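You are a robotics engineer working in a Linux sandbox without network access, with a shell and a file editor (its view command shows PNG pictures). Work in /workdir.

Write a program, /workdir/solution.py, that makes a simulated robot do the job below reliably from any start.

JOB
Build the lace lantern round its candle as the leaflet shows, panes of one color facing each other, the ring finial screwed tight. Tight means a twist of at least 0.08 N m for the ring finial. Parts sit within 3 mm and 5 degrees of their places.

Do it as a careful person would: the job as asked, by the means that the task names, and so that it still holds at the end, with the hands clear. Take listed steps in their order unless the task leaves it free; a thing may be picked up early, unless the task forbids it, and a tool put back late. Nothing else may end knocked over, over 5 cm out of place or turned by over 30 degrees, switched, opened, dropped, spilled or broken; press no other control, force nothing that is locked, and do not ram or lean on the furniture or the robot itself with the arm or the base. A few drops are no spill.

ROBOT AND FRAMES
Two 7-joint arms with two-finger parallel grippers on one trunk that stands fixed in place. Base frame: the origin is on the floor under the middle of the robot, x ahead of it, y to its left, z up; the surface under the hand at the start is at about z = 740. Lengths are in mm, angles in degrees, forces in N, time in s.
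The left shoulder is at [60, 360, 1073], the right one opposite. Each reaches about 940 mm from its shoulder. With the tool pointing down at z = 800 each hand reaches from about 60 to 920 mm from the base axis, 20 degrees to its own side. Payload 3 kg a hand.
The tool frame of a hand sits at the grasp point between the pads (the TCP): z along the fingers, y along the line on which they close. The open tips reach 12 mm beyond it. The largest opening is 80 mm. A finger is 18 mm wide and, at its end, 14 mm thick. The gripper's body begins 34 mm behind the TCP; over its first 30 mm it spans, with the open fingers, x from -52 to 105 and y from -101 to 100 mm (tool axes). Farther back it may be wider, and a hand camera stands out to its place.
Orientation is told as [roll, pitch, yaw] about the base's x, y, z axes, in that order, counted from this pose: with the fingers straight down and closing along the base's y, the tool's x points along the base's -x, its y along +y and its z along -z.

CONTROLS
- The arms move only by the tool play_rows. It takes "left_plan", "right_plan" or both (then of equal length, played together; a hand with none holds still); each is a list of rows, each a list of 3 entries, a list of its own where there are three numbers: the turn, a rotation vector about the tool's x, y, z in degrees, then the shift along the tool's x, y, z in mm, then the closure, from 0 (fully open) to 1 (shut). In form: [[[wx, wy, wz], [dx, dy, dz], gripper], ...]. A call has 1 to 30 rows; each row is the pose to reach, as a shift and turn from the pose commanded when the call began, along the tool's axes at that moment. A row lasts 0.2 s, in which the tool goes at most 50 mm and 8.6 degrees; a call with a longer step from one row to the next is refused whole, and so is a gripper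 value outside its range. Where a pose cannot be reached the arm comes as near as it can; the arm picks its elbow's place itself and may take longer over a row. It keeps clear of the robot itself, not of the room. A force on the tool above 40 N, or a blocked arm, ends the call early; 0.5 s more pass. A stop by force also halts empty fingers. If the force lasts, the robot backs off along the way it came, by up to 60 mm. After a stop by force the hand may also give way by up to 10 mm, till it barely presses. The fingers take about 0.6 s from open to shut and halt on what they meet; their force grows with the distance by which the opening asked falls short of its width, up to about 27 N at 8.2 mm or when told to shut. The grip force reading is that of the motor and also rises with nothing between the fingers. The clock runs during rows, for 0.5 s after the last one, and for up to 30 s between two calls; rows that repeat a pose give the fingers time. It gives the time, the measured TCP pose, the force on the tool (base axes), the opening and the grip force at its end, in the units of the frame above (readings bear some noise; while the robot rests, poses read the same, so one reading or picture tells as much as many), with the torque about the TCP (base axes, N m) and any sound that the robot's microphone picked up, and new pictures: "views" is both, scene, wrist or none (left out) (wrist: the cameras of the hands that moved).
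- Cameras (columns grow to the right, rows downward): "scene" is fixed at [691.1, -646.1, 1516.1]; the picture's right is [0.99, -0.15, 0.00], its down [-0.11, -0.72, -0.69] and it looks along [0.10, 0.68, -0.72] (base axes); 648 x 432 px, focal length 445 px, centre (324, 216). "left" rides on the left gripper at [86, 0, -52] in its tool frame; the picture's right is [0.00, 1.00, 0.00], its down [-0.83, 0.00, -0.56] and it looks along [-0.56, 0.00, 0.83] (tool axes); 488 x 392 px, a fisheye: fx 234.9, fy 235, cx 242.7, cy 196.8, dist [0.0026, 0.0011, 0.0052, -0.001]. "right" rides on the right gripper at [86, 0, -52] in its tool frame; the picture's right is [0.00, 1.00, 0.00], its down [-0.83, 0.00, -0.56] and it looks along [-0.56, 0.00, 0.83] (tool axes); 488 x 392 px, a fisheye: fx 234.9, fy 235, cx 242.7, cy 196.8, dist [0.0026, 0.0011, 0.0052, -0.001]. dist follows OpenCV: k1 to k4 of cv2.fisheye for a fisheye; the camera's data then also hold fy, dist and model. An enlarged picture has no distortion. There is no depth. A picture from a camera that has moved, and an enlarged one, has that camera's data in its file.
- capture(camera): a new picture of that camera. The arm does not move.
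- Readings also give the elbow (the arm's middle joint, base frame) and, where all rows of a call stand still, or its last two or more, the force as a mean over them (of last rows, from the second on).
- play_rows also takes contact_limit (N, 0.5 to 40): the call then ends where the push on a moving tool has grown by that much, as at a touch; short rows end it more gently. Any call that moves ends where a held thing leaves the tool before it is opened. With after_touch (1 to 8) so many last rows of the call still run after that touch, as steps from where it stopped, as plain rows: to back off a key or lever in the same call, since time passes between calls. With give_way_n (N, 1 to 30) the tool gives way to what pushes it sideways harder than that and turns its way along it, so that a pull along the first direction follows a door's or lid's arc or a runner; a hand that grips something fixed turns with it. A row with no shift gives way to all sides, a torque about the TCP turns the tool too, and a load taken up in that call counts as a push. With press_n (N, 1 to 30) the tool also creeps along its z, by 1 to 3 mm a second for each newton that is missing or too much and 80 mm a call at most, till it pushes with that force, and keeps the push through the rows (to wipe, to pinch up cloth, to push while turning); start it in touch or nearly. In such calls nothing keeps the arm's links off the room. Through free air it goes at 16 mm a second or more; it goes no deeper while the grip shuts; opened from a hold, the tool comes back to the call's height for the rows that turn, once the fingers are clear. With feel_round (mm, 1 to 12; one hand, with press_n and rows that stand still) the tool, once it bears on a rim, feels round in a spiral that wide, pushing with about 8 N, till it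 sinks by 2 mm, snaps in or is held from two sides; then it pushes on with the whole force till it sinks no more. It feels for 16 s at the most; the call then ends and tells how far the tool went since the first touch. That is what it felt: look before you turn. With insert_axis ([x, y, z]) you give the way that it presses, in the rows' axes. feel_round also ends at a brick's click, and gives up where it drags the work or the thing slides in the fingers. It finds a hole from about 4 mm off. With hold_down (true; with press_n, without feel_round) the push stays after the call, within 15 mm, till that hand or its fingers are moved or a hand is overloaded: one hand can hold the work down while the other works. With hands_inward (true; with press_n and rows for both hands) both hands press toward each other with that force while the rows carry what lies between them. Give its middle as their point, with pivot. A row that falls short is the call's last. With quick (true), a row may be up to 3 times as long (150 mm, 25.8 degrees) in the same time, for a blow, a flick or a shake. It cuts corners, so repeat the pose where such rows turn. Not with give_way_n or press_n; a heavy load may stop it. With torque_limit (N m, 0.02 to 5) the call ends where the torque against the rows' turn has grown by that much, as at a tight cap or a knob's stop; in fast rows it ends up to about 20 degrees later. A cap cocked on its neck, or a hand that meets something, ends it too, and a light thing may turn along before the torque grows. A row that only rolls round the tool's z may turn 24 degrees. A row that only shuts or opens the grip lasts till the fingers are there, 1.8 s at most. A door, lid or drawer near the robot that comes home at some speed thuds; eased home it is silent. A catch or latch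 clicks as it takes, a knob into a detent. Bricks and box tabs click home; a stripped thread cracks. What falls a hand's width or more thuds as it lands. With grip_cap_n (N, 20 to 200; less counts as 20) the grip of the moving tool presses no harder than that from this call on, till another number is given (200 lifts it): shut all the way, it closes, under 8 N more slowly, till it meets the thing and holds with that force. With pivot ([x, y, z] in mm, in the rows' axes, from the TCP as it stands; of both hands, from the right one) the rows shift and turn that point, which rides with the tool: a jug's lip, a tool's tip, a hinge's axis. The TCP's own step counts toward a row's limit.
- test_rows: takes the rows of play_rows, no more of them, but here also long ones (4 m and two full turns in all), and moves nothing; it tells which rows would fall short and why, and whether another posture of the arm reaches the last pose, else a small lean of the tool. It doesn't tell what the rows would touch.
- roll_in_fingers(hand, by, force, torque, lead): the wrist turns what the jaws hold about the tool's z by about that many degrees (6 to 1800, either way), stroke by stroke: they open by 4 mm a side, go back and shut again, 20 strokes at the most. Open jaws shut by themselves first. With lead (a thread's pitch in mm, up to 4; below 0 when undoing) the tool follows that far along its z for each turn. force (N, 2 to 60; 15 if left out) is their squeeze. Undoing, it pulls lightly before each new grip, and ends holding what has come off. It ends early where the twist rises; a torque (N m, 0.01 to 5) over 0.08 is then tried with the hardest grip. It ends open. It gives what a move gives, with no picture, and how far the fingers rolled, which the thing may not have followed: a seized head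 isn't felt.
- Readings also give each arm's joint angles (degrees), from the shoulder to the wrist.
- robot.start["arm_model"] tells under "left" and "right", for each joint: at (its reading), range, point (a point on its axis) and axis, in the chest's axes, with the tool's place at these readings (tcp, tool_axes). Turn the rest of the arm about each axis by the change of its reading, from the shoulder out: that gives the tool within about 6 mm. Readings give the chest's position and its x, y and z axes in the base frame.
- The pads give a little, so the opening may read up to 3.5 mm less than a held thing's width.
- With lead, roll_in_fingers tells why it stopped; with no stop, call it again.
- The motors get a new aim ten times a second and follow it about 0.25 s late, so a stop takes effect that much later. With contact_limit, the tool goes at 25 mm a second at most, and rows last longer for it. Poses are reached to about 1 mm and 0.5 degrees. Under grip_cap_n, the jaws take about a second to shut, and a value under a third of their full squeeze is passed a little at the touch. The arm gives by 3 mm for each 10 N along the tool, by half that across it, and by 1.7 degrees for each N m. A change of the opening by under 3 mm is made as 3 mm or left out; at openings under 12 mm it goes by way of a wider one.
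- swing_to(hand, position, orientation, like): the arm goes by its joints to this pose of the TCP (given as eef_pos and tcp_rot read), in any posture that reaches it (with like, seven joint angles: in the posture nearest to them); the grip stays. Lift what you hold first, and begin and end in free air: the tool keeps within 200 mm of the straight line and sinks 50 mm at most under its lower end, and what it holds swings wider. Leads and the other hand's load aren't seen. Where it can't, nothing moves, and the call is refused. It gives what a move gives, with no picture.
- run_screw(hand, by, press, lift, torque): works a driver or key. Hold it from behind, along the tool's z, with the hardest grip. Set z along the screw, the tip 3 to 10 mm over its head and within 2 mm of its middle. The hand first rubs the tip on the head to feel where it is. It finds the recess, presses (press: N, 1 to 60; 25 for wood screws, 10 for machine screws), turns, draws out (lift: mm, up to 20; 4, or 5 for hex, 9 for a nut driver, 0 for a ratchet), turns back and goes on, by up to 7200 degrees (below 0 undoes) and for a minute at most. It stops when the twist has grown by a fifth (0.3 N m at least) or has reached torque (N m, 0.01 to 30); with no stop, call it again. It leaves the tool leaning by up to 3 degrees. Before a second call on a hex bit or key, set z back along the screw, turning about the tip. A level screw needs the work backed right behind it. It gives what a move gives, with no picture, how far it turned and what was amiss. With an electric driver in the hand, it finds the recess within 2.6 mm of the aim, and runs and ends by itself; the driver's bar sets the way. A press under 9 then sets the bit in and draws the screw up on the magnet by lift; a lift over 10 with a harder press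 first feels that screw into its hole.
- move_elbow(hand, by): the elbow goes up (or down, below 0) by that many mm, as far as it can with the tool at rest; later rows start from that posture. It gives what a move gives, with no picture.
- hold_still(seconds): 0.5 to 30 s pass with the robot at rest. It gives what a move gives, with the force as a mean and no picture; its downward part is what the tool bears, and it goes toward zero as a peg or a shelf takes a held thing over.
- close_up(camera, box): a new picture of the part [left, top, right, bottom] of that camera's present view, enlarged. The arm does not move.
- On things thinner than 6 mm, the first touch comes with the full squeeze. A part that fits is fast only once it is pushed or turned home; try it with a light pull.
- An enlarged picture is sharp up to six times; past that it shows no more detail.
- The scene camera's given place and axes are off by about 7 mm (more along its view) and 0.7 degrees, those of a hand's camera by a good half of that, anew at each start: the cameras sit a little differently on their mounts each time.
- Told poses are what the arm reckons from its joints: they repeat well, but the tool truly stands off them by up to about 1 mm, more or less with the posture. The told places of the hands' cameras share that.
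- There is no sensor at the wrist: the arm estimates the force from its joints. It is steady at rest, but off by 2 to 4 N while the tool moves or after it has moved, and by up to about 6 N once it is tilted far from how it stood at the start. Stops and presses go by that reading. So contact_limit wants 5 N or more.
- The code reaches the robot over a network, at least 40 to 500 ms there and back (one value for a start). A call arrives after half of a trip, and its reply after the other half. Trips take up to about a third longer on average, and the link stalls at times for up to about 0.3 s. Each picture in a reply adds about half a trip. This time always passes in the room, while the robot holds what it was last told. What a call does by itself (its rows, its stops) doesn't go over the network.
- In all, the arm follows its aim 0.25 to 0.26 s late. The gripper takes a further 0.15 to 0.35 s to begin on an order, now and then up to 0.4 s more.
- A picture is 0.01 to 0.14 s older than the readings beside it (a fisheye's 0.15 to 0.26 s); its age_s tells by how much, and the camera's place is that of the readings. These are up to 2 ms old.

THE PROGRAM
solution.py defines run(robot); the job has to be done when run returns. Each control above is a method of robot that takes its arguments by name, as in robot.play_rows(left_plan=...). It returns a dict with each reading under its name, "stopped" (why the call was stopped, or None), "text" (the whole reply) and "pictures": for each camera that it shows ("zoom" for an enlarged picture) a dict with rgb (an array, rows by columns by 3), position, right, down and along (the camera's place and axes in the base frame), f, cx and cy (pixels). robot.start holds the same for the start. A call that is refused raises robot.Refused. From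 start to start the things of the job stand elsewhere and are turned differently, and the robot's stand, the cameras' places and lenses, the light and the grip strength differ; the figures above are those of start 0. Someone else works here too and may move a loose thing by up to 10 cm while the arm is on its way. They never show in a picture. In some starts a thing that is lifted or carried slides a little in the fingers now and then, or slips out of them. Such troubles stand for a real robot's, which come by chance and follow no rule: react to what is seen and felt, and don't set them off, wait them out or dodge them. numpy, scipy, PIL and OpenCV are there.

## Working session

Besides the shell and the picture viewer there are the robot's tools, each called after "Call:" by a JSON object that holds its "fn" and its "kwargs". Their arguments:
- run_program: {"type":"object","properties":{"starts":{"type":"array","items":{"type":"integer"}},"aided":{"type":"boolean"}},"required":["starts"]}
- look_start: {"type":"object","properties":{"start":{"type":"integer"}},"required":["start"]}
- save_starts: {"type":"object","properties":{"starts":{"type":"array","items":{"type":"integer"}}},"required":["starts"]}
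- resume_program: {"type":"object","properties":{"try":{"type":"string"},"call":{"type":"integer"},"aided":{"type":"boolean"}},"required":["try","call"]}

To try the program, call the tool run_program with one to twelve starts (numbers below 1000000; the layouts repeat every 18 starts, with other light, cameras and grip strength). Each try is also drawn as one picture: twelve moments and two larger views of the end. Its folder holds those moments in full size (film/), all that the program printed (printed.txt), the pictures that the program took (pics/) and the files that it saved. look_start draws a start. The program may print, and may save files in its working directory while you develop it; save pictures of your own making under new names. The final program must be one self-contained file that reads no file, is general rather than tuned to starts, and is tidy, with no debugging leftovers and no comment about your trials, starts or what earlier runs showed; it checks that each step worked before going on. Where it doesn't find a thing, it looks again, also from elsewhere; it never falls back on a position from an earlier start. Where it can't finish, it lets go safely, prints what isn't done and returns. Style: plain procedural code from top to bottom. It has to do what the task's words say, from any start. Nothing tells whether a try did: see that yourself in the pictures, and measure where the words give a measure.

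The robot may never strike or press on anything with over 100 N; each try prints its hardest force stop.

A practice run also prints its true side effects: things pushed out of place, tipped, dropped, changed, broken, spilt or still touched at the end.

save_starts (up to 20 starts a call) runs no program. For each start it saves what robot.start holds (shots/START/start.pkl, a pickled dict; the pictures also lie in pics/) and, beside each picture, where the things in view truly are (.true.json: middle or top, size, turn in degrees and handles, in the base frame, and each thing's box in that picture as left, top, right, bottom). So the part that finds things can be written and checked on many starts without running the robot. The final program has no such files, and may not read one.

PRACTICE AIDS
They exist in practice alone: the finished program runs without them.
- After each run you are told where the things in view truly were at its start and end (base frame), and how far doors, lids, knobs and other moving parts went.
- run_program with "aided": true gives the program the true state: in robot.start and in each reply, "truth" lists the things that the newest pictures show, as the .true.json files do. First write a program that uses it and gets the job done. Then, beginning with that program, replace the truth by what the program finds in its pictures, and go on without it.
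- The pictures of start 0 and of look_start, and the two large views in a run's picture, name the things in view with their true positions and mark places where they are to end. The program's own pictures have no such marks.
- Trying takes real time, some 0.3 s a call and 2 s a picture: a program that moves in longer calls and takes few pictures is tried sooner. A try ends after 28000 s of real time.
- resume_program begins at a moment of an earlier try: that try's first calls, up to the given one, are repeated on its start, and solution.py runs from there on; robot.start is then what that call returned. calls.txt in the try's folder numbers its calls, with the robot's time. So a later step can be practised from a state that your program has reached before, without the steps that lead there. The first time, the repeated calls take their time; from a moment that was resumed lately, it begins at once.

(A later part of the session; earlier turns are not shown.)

```bash
cd /workdir; cat src/e_plan.py dev/t4.py dev/dbg.py
```

```text
# ---------------------------------------------------------------- planning

HELD = {}                              # for a hand that holds a thing: its name and its pose in the tool frame
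SEATED = {}                            # the parts in place, each with its seat on the plinth

BODY = [((-34, 34), (-101, 101), (-105, -34)), ((-54, -34), (-55, 55), (-105, -38)),
        ((34, 108), (-28, 28), (-100, -38)), ((-58, 58), (-58, 58), (-250, -105))]
HAND = model([np.zeros((0, 7))], [block(*box) for box in BODY])


def skin(box, step):
    points = block(*[np.linspace(low, high, int((high - low) / step) + 2) for low, high in box])
    return points[((points == points.min(0)) | (points == points.max(0))).any(1)]


BODY_POINTS = np.vstack([skin(box, step) for box, step in zip(BODY, (14, 14, 14, 28))])
FINGER_POINTS = np.r_[skin(((-8.5, 8.5), (0, 14), (-5, 11.5)), 8), block((-10, 0, 10), [21], [-12]),
                      block((-10, 0, 10), (14, 27), (-20, -30))]


def things(*but):
    return [(shape(name), pose) for name, pose in WORLD.items() if name not in but]


def clearance(points, obstacles, least=30.0):
    for solid, pose in obstacles:
        own = carry(inv(pose), points)
        own = own[((own > solid["corners"].min(0) - least) & (own < solid["corners"].max(0) + least)).all(1)]
        for faces in solid["faces"] if len(own) else []:
            least = min(least, (own @ faces[:, :3].T + faces[:, 3]).max(1).min())
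    return least


def room(tool, opening, obstacles):
    """The free room round the hand; the fingers, whose shape is known best, are granted 4 mm more."""
    finger = FINGER_POINTS + [0, opening / 2, 0]
    fingers, body = carry(tool, np.r_[finger, finger * [1, -1, 1]]), carry(tool, BODY_POINTS)
    if fingers[:, 2].min() < TABLE + 0.8:
        return 0.0
    return min(clearance(fingers, obstacles) + 4, clearance(body, obstacles), body[:, 2].min() - TABLE)


def spare(hand, tool):
    """What is left of the arm's reach in mm, or of its wrist's turn in half degrees."""
    axis = tool[:3, 2]
    toward = shoulder(hand) - tool[:3, 3] + 207 * axis
    stretch = norm(toward - 88 * unit(toward - axis * (toward @ axis)))
    yaw = split(hand, tool)[6] - bearing(hand, tool[:3, 3]) + 45 * SIDE[hand]
    return min(719 - stretch, 2 * (158 - abs(yaw)))


def raised(pose, height):
    return move(z=height) @ pose


def burden(hand, tool, lift, opening, obstacles, limit=np.inf):
    """How awkward it is to come straight down to this pose from lift higher; infinite where it can't be done."""
    reach = min(spare(hand, tool), spare(hand, raised(tool, lift)))
    cost = lean_of(tool @ DOWN) / 8 + max(0, 35 - reach) / 4
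    if reach < 6 or cost > limit:
        return np.inf
    free = min(room(raised(tool, height), opening, obstacles) for height in np.arange(0, lift + 1, 25))
    return cost + max(0, 14 - free) / 2 if free > 4.9 else np.inf


GRIPS = {                              # width gripped, opening to come with, TCP on the upright part, yaw step, leans
    "plinth": (34.5, 47, (0, 41.75, 20.5), 90, (0, 12)),
    "socket": (48, 66, (0, 0, 31.5), 20, (0, 10, 20, 30, 38, 46)),
    "candle": (36.6, 54, (0, 0, 44), 20, (0, 10, 20, 30, 38, 46)),
    "post": (18, 32, (0, 0, 128), 90, (0, 8, 16, 24)),
    "teal": (73, 80, (0, 0, 107), 180, (0, 6, 12, 18, 24)),
    "pink": (73, 80, (0, 0, 107), 180, (0, 6, 12, 18, 24)),
    "frame": (30, 43, (0, 42, 15), 90, (0,)),
    "roof": (24, 38, (0, 0, 52), 90, (0, 10)),
    "finial": (5.6, 24, (0, 0, 37), 180, (0,))}


def top_grasps(name):
    """The grasps by which a part can be set in its seat: tool pose on the part, width and opening."""
    size, opening, point, step, leans = GRIPS[kind(name)]
    sides = (0, 180) if point[1] else (0,)
    return [(spin(z=yaw) @ move(*point) @ spin(z=side) @ spin(y=lean) @ DOWN, size, opening)
            for yaw in range(0, 360, step) for side in sides for lean in sorted({*leans, *np.negative(leans)})]


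def side_grasps(name, pose):
    """The grasps from above on a part that lies on its side."""
    point, size, opening = {"finial": (2.5, 19.6, 36), "socket": (8, 48, 66), "candle": (12, 36.6, 54),
                            "post": (75, 18, 32), "teal": (60, 73, 80), "pink": (60, 73, 80)}[kind(name)]
    middle, grasps = carry(pose, [0, 0, point]), []
    for side, lean in itertools.product((0, 180), (0, -12, 12, -24, 24, -36, 36)):
        tool = spin(z=np.degrees(np.arctan2(pose[1, 2], pose[0, 2])) + side) @ spin(y=lean) @ DOWN
        tool[:3, 3] = middle
        low = carry(tool, FINGER_POINTS)[:, 2].min()
        grasps.append((inv(pose) @ raised(tool, max(0, TABLE + 1.2 - low)), size, opening))
    return grasps


def upright(name):
    return lean_of(WORLD[name]) < 20


def lift_for(name):
    return 150 if kind(name) in ("post", "teal", "pink") else 75


def best_goal(hand, name, grasp, opening, goals, limit=np.inf):
    """Of the poses that a held part may go to, the one that suits its grasp best, and at what cost."""
    best, obstacles = (limit, None), things(name)
    for goal in goals:
        turning = abs(split(hand, goal @ grasp)[6] - bearing(hand, goal[:3, 3]) + 45 * SIDE[hand]) / 200
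        cost = turning + burden(hand, goal @ grasp, lift_for(name) - 25, opening, obstacles, best[0] - turning)
        if cost < best[0]:
            best = cost, goal
    return best


def plan(name, goals=None, hands=HANDS, grasps=None):
    """The easiest way to take a part and bring it to one of the goals: hand, grasp, width, opening and goal."""
    pose, obstacles, best, least = WORLD[name], things(name), None, np.inf
    grasps = grasps or (top_grasps(name) if upright(name) else side_grasps(name, pose))
    for (grasp, size, opening), hand in itertools.product(sorted(grasps, key=lambda g: lean_of(pose @ g[0] @ DOWN)), hands):
        cost = max(0, -SIDE[hand] * pose[1, 3]) / 100
        cost += burden(hand, pose @ grasp, lift_for(name), opening, obstacles, least - cost)
        more, goal = best_goal(hand, name, grasp, opening, goals, least - cost) if goals and cost < least else (0, None)
        if cost + more < least and (goal is not None or not goals):
            best, least = (hand, grasp, size, opening, goal), cost + more
    return best


def ground_gap(cells, outline, obstacles):
    """For each cell, how far an outline laid on it stays from the obstacles, seen from above."""
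    least = np.full(len(cells), 999.0)
    for solid, pose in obstacles:
        other = carry(pose, solid["corners"])[:, :2]
        sides = ConvexHull((other[:, None] - outline[None, :, :2]).reshape(-1, 2)).equations
        least = np.minimum(least, (cells[:, :2] @ sides[:, :2].T + sides[:, 2]).max(1))
    return least


def lantern_sites():
    """Poses for the plinth where both arms reach all of the lantern, the best first."""
    cells, sites = grid((560, -140), (790, 141), 8), []
    stretch = np.max([norm(cells[:, :2] - shoulder(hand)[:2], axis=1) for hand in HANDS], axis=0)
    for yaw in range(0, 90, 6):
        outline = corners("plinth", spin(z=yaw))
        cost = np.maximum(stretch, 725) + np.maximum(0, stretch - 750) * 2
        cost[(stretch > 775) | (on_mat(cells[:, None] + outline).min(1) < 8)] = np.inf
        for name, pose in WORLD.items():
            if name != "plinth":
                free = ground_gap(cells, outline, [(shape(name), pose)])
                shifting = {"finial": 15, "candle": 40, "socket": 40, "roof": 70, "frame": 90}.get(name, np.inf)
                cost += np.where(free < 9, shifting, np.maximum(0, 25 - free) * (name != "finial"))
        sites += [(cost[k], move(*cells[k]) @ spin(z=yaw)) for k in np.argsort(cost)[:3] if cost[k] < np.inf]
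    return [pose for _, pose in sorted(sites, key=lambda site: site[0])]


def parking_places(name, keep_off, toward):
    """Free poses on the mat for a part as it rests now, the nearest to a point first."""
    rest = move(*-corners(name, WORLD[name]).mean(0)[:2], -TABLE) @ WORLD[name]
    cells, places = grid((540, -560), (880, 561), 20), []
    for yaw in range(0, shape(name)["period"] * (1 if upright(name) else 2) or 1, 30):
        outline = corners(name, spin(z=yaw) @ rest)
        free = ground_gap(cells, outline, things(name) + [(MODELS["lantern"], keep_off)])
        cost = norm(cells[:, :2] - toward[:2], axis=1) + 5 * np.maximum(0, 35 - free)
        cost[(free < 14) | (on_mat(cells[:, None] + outline).min(1) < 8)] = np.inf
        if name == "finial":
            cost[norm(cells[:, :2] - keep_off[:2, 3], axis=1) < 200] = np.inf
        places += [(cost[k], move(*cells[k]) @ spin(z=yaw) @ rest) for k in np.argsort(cost)[:25] if cost[k] < np.inf]
    return [pose for _, pose in sorted(places, key=lambda place: place[0])]


def alike(name, pose):
    """The poses in which an upright part looks and fits the same."""
    return [pose @ spin(z=yaw) for yaw in range(0, 360, shape(name)["period"] or 20)]
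exec(open('/workdir/dev/off.py').read())
from lay import truth
E=pickle.load(open('/workdir/dev/eyes.pkl','rb'))
def world(s):
    WORLD.clear(); V=[load(f'/workdir/runs/007_start{s+18}/v*survey_{h}*') for h in HANDS]
    for v in V: EYE[v['hand']]=E[s+18,v['hand']]; learn_tint(v)
    find_mat(V); T=truth(s); g=lambda n:[t for t in T if n in t['name']][0]
    for k,n in (('plinth','plinth'),('frame','crown'),('roof','roof'),('socket','socket'),('candle','votive'),('poststand','post stand'),('panestand','pane stand')): WORLD[k]=tpose(g(n))
    for i,x in enumerate(SLOTS):
        WORLD[f'post {i}']=WORLD['poststand']@move(x,0,6); WORLD[f"{('teal','pink')[i%2]} {i//2}"]=WORLD['panestand']@move(x,0,5)@spin(y=-3)
    f=g('finial'); WORLD['finial']=move(*f['centre'])@spin(z=f['yaw'])@spin(x=104)@move(z=-21.5)
def desc(name,p):
    if not p: return f'{name}:NONE'
    h,g,_,op,goal=p; t=WORLD[name]@g
    return f"{name[:2]}:{h[0]}{lean_of(t@DOWN):.0f}/{spare(h,t):.0f}"
for s in map(int,sys.argv[1:]):
    world(s); t=time.time(); S=lantern_sites(); site=S[0]; o=[]
    bl=[n for n in WORLD if n!='plinth' and ground_gap(site[None,:3,3],corners('plinth',site)-site[:3,3],[(shape(n),WORLD[n])])[0]<9]
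    def park(n):
        P=parking_places(n,site,WORLD[n][:3,3]); p=None
        for k in range(0,len(P),10):
            p=plan(n,[q for x in P[k:k+10] for q in (alike(n,x) if upright(n) else [x])])
            if p: break
        o.append('PARK'+desc(n,p)+(str(p[4][:2,3].round()) if p else ''))
        if p: WORLD[n]=p[4]
    for n in bl: park(n)
    p=plan('plinth',alike('plinth',site)); o.append(desc('plinth',p)); WORLD['plinth']=site
    WORLD['lantern']=site; hard=[n for n in ('frame','roof','finial') if not plan(n)]; del WORLD['lantern']
    for n in hard: park(n)
    def do(n,seats):
        p=plan(n,[q for x in seats for q in alike(n,site@x)]); o.append(desc(n,p))
        if p: WORLD[n]=p[4]
    do('socket',[move(z=6)]); do('candle',[move(z=10)])
    seats=sorted([move(x,y,6) for x,y,_ in POCKETS],key=lambda q:-norm((site@q)[:2,3]-shoulder('left')[:2]))
    for i in range(4): do(f'post {i}',[seats[i]])
    for i,n in enumerate(('teal 0','pink 0','teal 1','pink 1')): do(n,[QUARTERS[i]@move(42,0,20+32)])
    for n in WORLD:
        if n[:4] in('teal','pink'): WORLD[n]=raised(WORLD[n],-32)
    do('frame',[move(z=130)]); do('roof',[move(z=139)]); o.append(desc('finial',plan('finial')))
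    print(s,site[:2,3],round(yaw_of(site)),round(max(norm(site[:2,3]-shoulder(h)[:2]) for h in HANDS)),' '.join(o),round(time.time()-t,1))


# ---- development hooks
import pickle as _pk, time as _tm
np.set_printoptions(precision=2,suppress=True,linewidth=200)
_N=[0]; _T0=_tm.time()
_photo=photo
def photo(hand,points,margin=4.0,tag=None):
    import sys
    before=AT[hand]
    v=_photo(hand,points,margin); _N[0]+=1; v['n']=_N[0]
    tag=tag or sys._getframe(1).f_code.co_name
    d=inv(before)@AT[hand]
    _pk.dump(dict(v,image=v['image'].astype('uint8'),eye=EYE[hand],truth=LINK.get('truth'),cmd=before,
      state={k:globals()[k] for k in ('WORLD','HELD','TABLE','WHITE','SEATED') if k in globals()}),open(f'v{_N[0]:03d}_{tag}.pkl','wb'))
    if globals().get('VERBOSE'): print('   photo',_N[0],tag,'f',v['f'],'track',d[:3,3],turn_of(d))
    return v
_call=call
def call(control,**a):
    r=_call(control,**a); LINK['calls']=LINK.get('calls',0)+1
    if r.get('truth'): LINK['truth']=r['truth']
    if 't' in r: LINK['t']=r['t']
    LINK['text']=r['text']
    return r
def true(name):
    return [t for t in LINK['truth'] if name in t['name']]
def true_pose(name,i=0):
    t=true(name)[i]; return move(t['centre'][0],t['centre'][1],t['foot_top_z'][0])@spin(z=t['yaw'])
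```

```bash
cd /workdir; cat dev/off.py dev/xlib.py dev/x1.py dev/lay.py dev/t3.py dev/t1.py dev/mont.py; cat solution.py | tail -30; ls runs
```

```text
import sys,pickle,glob,time
sys.path.insert(0,'/workdir/dev')
for _f in sorted(glob.glob('/workdir/src/*.py')): exec(compile(open(_f).read(),_f,'exec'))
from mont import mont
np.set_printoptions(precision=2,suppress=True,linewidth=200)
EYE.update(left=MOUNT,right=MOUNT)
def load(f):
    v=pickle.load(open(glob.glob(f)[0],'rb'))
    if 'pic' in v:
        p=v['pic']; return dict(image=p['rgb'].astype('f4'),f=p['f'],hand='right',tool=camera_pose(p)@inv(MOUNT),centre=np.array([p['cx'],p['cy']])-.5,width=80)
    v['image']=v['image'].astype('f4'); return v
def draw(v,items,k=1.5,text=None):
    im=cv2.resize(v['image'][:,:,::-1].astype('uint8'),None,fx=k,fy=k,interpolation=cv2.INTER_CUBIC)
    for solid,pose,others in items:
        r=sightings(v,solid,pose,others,.6)
        e=(r[:,:3]*r[:,3:6]).sum(1)-r[:,6]
        for u,ok in zip(project(v,r[:,:3]),(r[:,8]>0)&(abs(e)<2.5*r[:,7])):
            cv2.circle(im,tuple((((u+.5)*k-.5)*16).astype(int)),14,(0,255,0) if ok else (0,0,255),-1,cv2.LINE_AA,4)
    if text: cv2.putText(im,text,(4,14),0,.5,(0,255,255),1)
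    return im
def tpose(t): return move(t['centre'][0],t['centre'][1],t['foot_top_z'][0])@spin(z=t['yaw'])
def show(p): return np.r_[p[:3,3],turn_of(p)]
def replay(views):
    global photo
    L=list(views)
    def photo(hand,*a,**k):
        v=L.pop(0); AT[hand]=v['tool']; return v
def tool_at(p,yaw,lean=(0,0)): return join([*p,*lean,0,yaw])
def up(T,h): return move(z=h)@T
def fresh():
    call('capture',camera='scene')
def show(name):
    fresh()
    for t in true(name): print('   ',t['name'],t['centre'],t['yaw'],t['tilt'],t['foot_top_z'])
def short(): 
    t=LINK['text']; return ' | '.join(l for l in t.split('\n') if not any(k in l for k in ('joint angles','elbow','chest','truth','left_','right_')))[:500]
def press(h,n,feel=None,rows=5,axis=None):
    a={h+'_plan':[[[0,0,0],[0,0,0],1-OPENING[h]/80]]*rows,'press_n':n}
    if feel: a['feel_round']=feel
    a['insert_axis']=(AT[h][:3,:3].T@-UP).tolist()
    b=AT[h]; t=LINK.get('t',0); r=call('play_rows',**a); AT[h]=told(h)
    print('press',n,feel,'moved',(AT[h]-b)[:3,3],'F',LINK[h+'_contact_force'],'dt',round(r['t']-t,1),r['stopped'],short())
def down(h,d,lim=8):
    b=AT[h]; t=LINK.get('t',0); s=play({h:way(h,b,up(b,-d),60)},contact_limit=lim)
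    print('down',d,'moved',(told(h)-b)[:3,3],'F',LINK[h+'_contact_force'],'dt',round(LINK['t']-t,1),s)
def take(h,G,op,lift,high=1000):
    a=AT[h]; OPENING[h]=op
    go(h,up(a,max(0,high-a[2,3])),up(G,high-G[2,3]),up(G,15)); down(h,15)
    print('grip',jaws(h,0),LINK[h+'_grasp_force']); go(h,up(G,10),speed=60); go(h,up(G,lift)); print('lifted',width(h),LINK[h+'_contact_force'])
def drop(h,op,high=1000):
    jaws(h,op); go(h,up(AT[h],20),speed=80); go(h,up(AT[h],high-AT[h][2,3]))
def home(h): go(h,tool_at([560,280*SIDE[h],1060],0))
def rewake(robot):
    st=dict(robot.start); st['pictures']={h:robot.capture(camera=h)['pictures'][h] for h in HANDS}
    class Rb: pass
    rb=Rb(); rb.start=st; wake(rb); LINK['robot']=robot
    for h in HANDS: OPENING[h]=width(h) if LINK[h+'_grasp_force']<8 else 0
    fresh()
def rel(h,d,speed=60):
    b=told(h); t=move(*d)@AT[h]; s=play({h:way(h,AT[h],t,speed)}); print('rel',d,'moved',(told(h)-b)[:3,3],s)
def down(h,d,lim=8,speed=20):
    b=AT[h]; t=LINK.get('t',0); s=play({h:way(h,b,up(b,-d),speed)},contact_limit=lim)
    print('down',d,'moved',(told(h)-b)[:3,3],'z',told(h)[2,3].round(1),'F',LINK[h+'_contact_force'],'dt',round(LINK['t']-t,1),s and s[20:75])
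def drop(h,op,high=1000):
    b=told(h); OPENING[h]=op; play({h:[AT[h]]}); print('  opened, moved',(told(h)-b)[:3,3]); b=told(h)
    play({h:way(h,AT[h],up(AT[h],20),80)}); print('  up 20, moved',(told(h)-b)[:3,3]); AT[h]=told(h); go(h,up(AT[h],high-AT[h][2,3]))
def cube(p,r): return np.array(p)+r*np.array(list(itertools.product((-1,1),repeat=3)))
def stroke(h,by,n,lim,step=15):
    k=int(abs(by)/step); b=told(h); t=LINK['t']
    r=call('play_rows',**{h+'_plan':[[[0,0,by*(i+1)/k],[0,0,0],1-OPENING[h]/80] for i in range(k)]},press_n=n,torque_limit=lim)
    print('stroke',by,'z',told(h)[:3,3],'turned',turn_of(inv(b)@told(h))[2].round(0),'F',LINK[h+'_contact_force'],'M',LINK[h+'_torque'],'dt',round(r['t']-t,1),r['stopped'],[l for l in r['text'].split('\n') if 'heard' in l])
    AT[h]=told(h); return r['stopped']
def run(robot):
    wake(robot)
    post={h:join([640,y,1120,0,12,0,0]) for h,y in (('left',190),('right',-230))}
    print(play({h:way(h,AT[h],post[h]) for h in HANDS}))
    for h in HANDS:
        calibrate(h); y=post[h][1,3]
        photo(h,block((540,980),(y-330,y+330),[740]),tag='wide_'+h)
        for s in (-1,1): photo(h,block((560,930),(y-s*30,y+s*290),[740,800]),tag='half_'+h)
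import json,glob,numpy as np,pickle
def truth(s):
    T=[]
    L=[json.load(open(f))['things'] for f in glob.glob(f'/workdir/shots/{s}/pics/*.true.json')]+[pickle.load(open(f,'rb'))['truth'] for f in glob.glob(f'/workdir/runs/007_start{s+18}/v*survey*')]
    for l in L:
        for t in l:
            if not any(t['name']==u['name'] and t['centre']==u['centre'] for u in T): T.append(t)
    return T
if __name__=='__main__':
  for s in range(18):
    T=truth(s); o=f'{s:2d} '
    for k,n in (('plinth','pl'),('socket','so'),('votive','ca'),('finial','fi'),('crown','fr'),('roof','ro')):
        t=[t for t in T if k in t['name']]
        if not t: o+=n+' ? '; continue
        x,y,_=t[0]['centre']; d=np.hypot(x-60,abs(y)-360); o+=f'{n}({x:3.0f},{y:4.0f}){d:4.0f} '
    for k,n in (('lace pane','pa'),('grooved','po')):
        t=[t['centre'] for t in T if k in t['name']]; d=[np.hypot(x-60,abs(y)-360) for x,y,_ in t]
        st=[t for t in T if (n=='pa' and 'pane stand' in t['name']) or (n=='po' and 'post stand' in t['name'])]
        if not st or not d: continue
        st=st[0]
        o+=f"{n}{len(t)} ({st['centre'][0]:3.0f},{st['centre'][1]:4.0f},{st['yaw']:3.0f}) {max(d):4.0f} "
    l=[t for t in T if 'leaflet' in t['name'] and 'lantern' in t['name']]
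    print(o, [(t['centre'][:2],t['yaw']) for t in l])
exec(open('/workdir/dev/off.py').read())
E=pickle.load(open('/workdir/dev/eyes.pkl','rb')); ims=[]
NM={'plinth':'plinth','frame':'crown','roof':'roof','postrack':'post stand','panerack':'pane stand','candle':'votive','socket':'socket','finial':'finial'}
for s in map(int,sys.argv[1:]):
    V=[load(f'/workdir/runs/007_start{s}/v*survey_{h}*') for h in HANDS]; WORLD.clear()
    for v in V: EYE[v['hand']]=E[s,v['hand']]; learn_tint(v)
    TR=V[0]['truth']+V[1]['truth']
    find_mat(V); cells=grid((400,-800),(1100,800),3); cells=cells[on_mat(cells)>10]; o=f'{s} '; t=time.time()
    for k,n in NM.items():
        rest,per=usual_rest(k); C=[]
        for v in V:
            for p in search(v,k,rest,per,cells):
                p,q=fit([v],shape(k),p,(4,4,1,.3,.3,5),but=[]); c=likeness(v,k,p)
                e=min([norm(np.array(u['centre'][:2])-corners(k,p).mean(0)[:2]) for u in TR if n in u['name']]+[999])
                C.append((q*c,q,c,e,v['hand'][0],p))
        C.sort(key=lambda c:-c[0])
        if C: WORLD[k]=C[0][5]
        bad=[c for c in C if c[3]>10]
        o+=f" {k[:5]} "+(f"{C[0][1]:.2f}*{C[0][2]:.2f}:{C[0][3]:.0f}" if C else 'NONE')+(f"|{bad[0][0]:.2f}" if bad else '|    ')
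    print(o,round(time.time()-t,1))
    ims+=[draw(v,[(shape(n),p,screens(v,n)) for n,p in WORLD.items()],1.6) for v in V]
mont(ims[:4],2,'/workdir/pics/m.png')
exec(open('/workdir/dev/off.py').read())
ims=[]; OUT={}
for s in range(18,30):
  for h in HANDS:
    F=sorted(glob.glob(f'/workdir/runs/007_start{s}/v*finger_{h}*')); V=[load(f) for f in F]
    EYE[h]=MOUNT; AT[h]=V[0]['tool']; replay(V[:2]); t=time.time(); ok=calibrate(h); dt=time.time()-t
    fm=dict(finger_model(14),faces=[]); p,q=fit([V[2]],fm,V[2]['tool'],(2,2,2,.01,.01,.01),pivot=V[2]['tool'])
    S=load(f'/workdir/runs/007_start{s}/v*survey_{h}*'); t=[t for t in S['truth'] if 'plinth' in t['name']][0]; P=tpose(t)
    mv=nudges(move(*P[:3,3]),span(8,1),span(8,1),[0],[0],[0],[0]); k=match(S,MODELS['plinth'],P,[],mv,1).argmax()
    p2,q2=fit([S],MODELS['plinth'],P,(9,9,.05,.05,.05,3),start=mv[k]@P)
    print(s,h[0],ok,round(dt,1),show(inv(MOUNT)@EYE[h]),'narrow',show(inv(V[2]['tool'])@p)[:3],round(q,2),'plinth',(p2-P)[:2,3],round(q2,2))
    OUT[s,h]=EYE[h]
    if s<21: ims+=[draw(v,[(dict(finger_model(80),faces=[]),v['tool'],[])],.8) for v in V[:2]]
mont(ims,4,'/workdir/pics/m.png'); pickle.dump(OUT,open('/workdir/dev/eyes.pkl','wb'))
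import sys,pickle,cv2,numpy as np
def mont(ims,cols,out,scale=1):
    h=max(i.shape[0] for i in ims); w=max(i.shape[1] for i in ims)
    rows=(len(ims)+cols-1)//cols
    M=np.zeros((rows*h,cols*w,3),np.uint8)
    for k,i in enumerate(ims): M[k//cols*h:k//cols*h+i.shape[0],k%cols*w:k%cols*w+i.shape[1]]=i
    if scale!=1: M=cv2.resize(M,None,fx=scale,fy=scale,interpolation=cv2.INTER_AREA)
    cv2.imwrite(out,M)
if __name__=='__main__':
    cols=int(sys.argv[1]); ims=[]
    for f in sys.argv[2:]:
        if f.endswith('pkl'):
            d=pickle.load(open(f,'rb')); im=(d['pic']['rgb'] if 'pic' in d else d['image'])[:,:,::-1].copy()
        else: im=cv2.imread(f)
        cv2.putText(im,'/'.join(f.split('/')[-2:])[:-4],(4,14),0,.45,(0,255,255),1); ims.append(im)
    mont(ims,cols,'/workdir/pics/m.png',min(1,1600/(cols*ims[0].shape[1])))
_photo=photo
def photo(hand,points,margin=4.0,tag=None):
    import sys
    before=AT[hand]
    v=_photo(hand,points,margin); _N[0]+=1; v['n']=_N[0]
    tag=tag or sys._getframe(1).f_code.co_name
    d=inv(before)@AT[hand]
    _pk.dump(dict(v,image=v['image'].astype('uint8'),eye=EYE[hand],truth=LINK.get('truth'),cmd=before,
      state={k:globals()[k] for k in ('WORLD','HELD','TABLE','WHITE','SEATED') if k in globals()}),open(f'v{_N[0]:03d}_{tag}.pkl','wb'))
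    if globals().get('VERBOSE'): print('   photo',_N[0],tag,'f',v['f'],'track',d[:3,3],turn_of(d))
    return v
_call=call
def call(control,**a):
    r=_call(control,**a); LINK['calls']=LINK.get('calls',0)+1
    if r.get('truth'): LINK['truth']=r['truth']
    if 't' in r: LINK['t']=r['t']
    LINK['text']=r['text']
    return r
def true(name):
    return [t for t in LINK['truth'] if name in t['name']]
def true_pose(name,i=0):
    t=true(name)[i]; return move(t['centre'][0],t['centre'][1],t['foot_top_z'][0])@spin(z=t['yaw'])
def run(robot):
    wake(robot)
    post={h:join([640,y,1120,0,12,0,0]) for h,y in (('left',190),('right',-230))}
    print(play({h:way(h,AT[h],post[h]) for h in HANDS}))
    for h in HANDS:
        calibrate(h); y=post[h][1,3]
        photo(h,block((540,980),(y-330,y+330),[740]),tag='wide_'+h)
        for s in (-1,1): photo(h,block((560,930),(y-s*30,y+s*290),[740,800]),tag='half_'+h)
002_start0
003_start0
004_start0
005_start0
006_start0
006_start13
007_start18
007_start19
007_start20
007_start21
007_start22
007_start23
007_start24
007_start25
007_start26
007_start27
007_start28
007_start29
008_start0
009_start0
010_start0
011_start0
012_start0
013_start0
014_start0
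015_start0
016_start0
017_start0
018_start30
018_start31
018_start32
018_start33
018_start34
018_start35
```

View /workdir/start0/pics/000_scene.png

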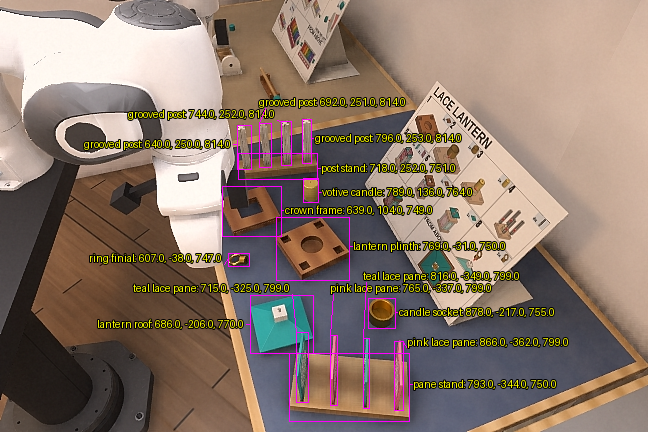

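```bash
cd /workdir; ls runs/018_start30; python3 dev/mont.py 3 runs/018_start3*/v*wide_left*.pkl; cp pics/m.png pics/m1.png; python3 dev/mont.py 4 runs/018_start32/v*half*.pkl runs/018_start32/v*wide*.pkl; python3 dev/lay.py
```

```text
calls.txt
film
film.png
pics
printed.txt
solution.py
v001_calibrate.pkl
v002_calibrate.pkl
v003_wide_left.pkl
v004_half_left.pkl
v005_half_left.pkl
v006_calibrate.pkl
v007_calibrate.pkl
v008_wide_right.pkl
v009_half_right.pkl
v010_half_right.pkl
 0 pl(769, -31) 782 so(878,-217) 830 ca(789, 136) 763 fi(607, -38) 635 fr(639, 104) 633 ro(686,-206) 645 pa4 (793,-344,-14)  806 po4 (718, 252,  1)  744  []
 1 pl(782, -78) 775 so(847,-219) 800 ca(900, 195) 856 fi(812, 114) 791 fr(639,  34) 664 ro(692,-282) 637 pa4 (771,-413, 13)  785 po4 (632, 159,-21)  684  []
 2 pl(791,-119) 770 so(879,-254) 826 ca(810, 133) 784 fi(603,-126) 591 fr(639,  34) 664 ro(686,-275) 632 pa4 (787,-413,  5)  803 po4 (697, 218,  6)  727  []
 3 pl(767,-117) 748 so(851,-227) 802 ca(792, 133) 766 fi(610,-173) 581 fr(663,  42) 682 ro(693,-276) 639 pa4 (806,-404, 36)  807 po4 (664, 153, 25)  697  []
 4 pl(800,-132) 774 so(874,-278) 818 ca(790,  99) 775 fi(632,-142) 612 fr(635,  57) 650 ro(686,-256) 635 pa4 (783,-415,  8)  799 po4 (676, 188,  5)  713  []
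 5 pl(780,  19) 797 so(922,-137) 890 ca(786, 236) 737 fi(611, -30) 642 fr(647, 168) 618 ro(701, -84) 698 pa4 (837,-278,-21)  850 po4 (671, 345,  6)  689  []
 6 pl(752, -44) 761 so(838,-146) 807 ca(780, 257) 727 fi(794, 130) 769 fr(639, 104) 633 ro(672,-175) 639 pa4 (821,-333,-14)  834 po4 (657, 206,-12)  695  []
 7 pl(758, -46) 765 so(822,-157) 789 ca(823, 190) 782 fi(596, -26) 632 fr(652,  80) 655 ro(692,-211) 649 pa4 (769,-344, 11)  784 po4 (662, 293,-24)  680  []
 8 pl(756,   1) 783 so(814,-153) 782 ca(757, 220) 711 fi(581, -14) 625 fr(610, 148) 589 ro(627,-116) 617 pa4 (733,-309, 11)  750 po4 (651, 318, 19)  665  []
 9 pl(769, -80) 762 so(882,-280) 826 ca(862, 236) 812 fi(603, -65) 618 fr(657,  51) 672 ro(685,-259) 633 pa4 (769,-415, 11)  784 po4 (688, 207, 50)  685  []
10 pl(789, -11) 808 so(863,-146) 831 ca(828, 213) 782 fi(607, -68) 620 fr(672, 120) 657 ro(713,-175) 679 pa4 (815,-326, -4)  831 po4 (653, 270, 28)  664  []
11 pl(781, -76) 775 so(877,-278) 821 ca(931, 212) 883 fi(605,-138) 588 fr(639,  34) 664 ro(656,-276) 602 pa5 (790,-414, -3)  807 po4 (690, 151, -8)  741  []
12 pl(737,  57) 742 so(847, -30) 853 ca(762, 306) 704 fi(613,  32) 643 fr(640, 243) 592 ro(665, -81) 666 pa4 (787,-201,  7)  820 po4 (668, 379, 14)  685  []
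13 pl(742,  91) 733 so(886,-106) 864 ca(568,  38) 601 fi(831, -34) 837 fr(603, 210) 563 ro(654, -88) 653 po4 (647, 358, 13)  662  []
14 pl(749,-198) 708 so(937,-360) 877 ca(730, 214) 686 fi(881,-265) 826 fr(640, -44) 660 ro(692,-353) 632  []
15 pl(746,  39) 757 so(781,-114) 762 ca(831, 189) 790 fi(585, -67) 601 fr(603, 140) 586 ro(656,-176) 624 pa4 (796,-290, 47)  798 po4 (619, 332,-17)  635  []
16 pl(730,  21) 751 so(844,-195) 801 ca(735, 335) 675 fi(573, -59) 595 fr(601, 132) 587 ro(656,-176) 624 pa4 (733,-309, 11)  750 po4 (627, 236, 17)  649  []
17 pl(755,  26) 771 so(854, -84) 841 ca(598,  45) 623 fi(637, -22) 669 fr(639, 175) 608 ro(692,-141) 669  []
```

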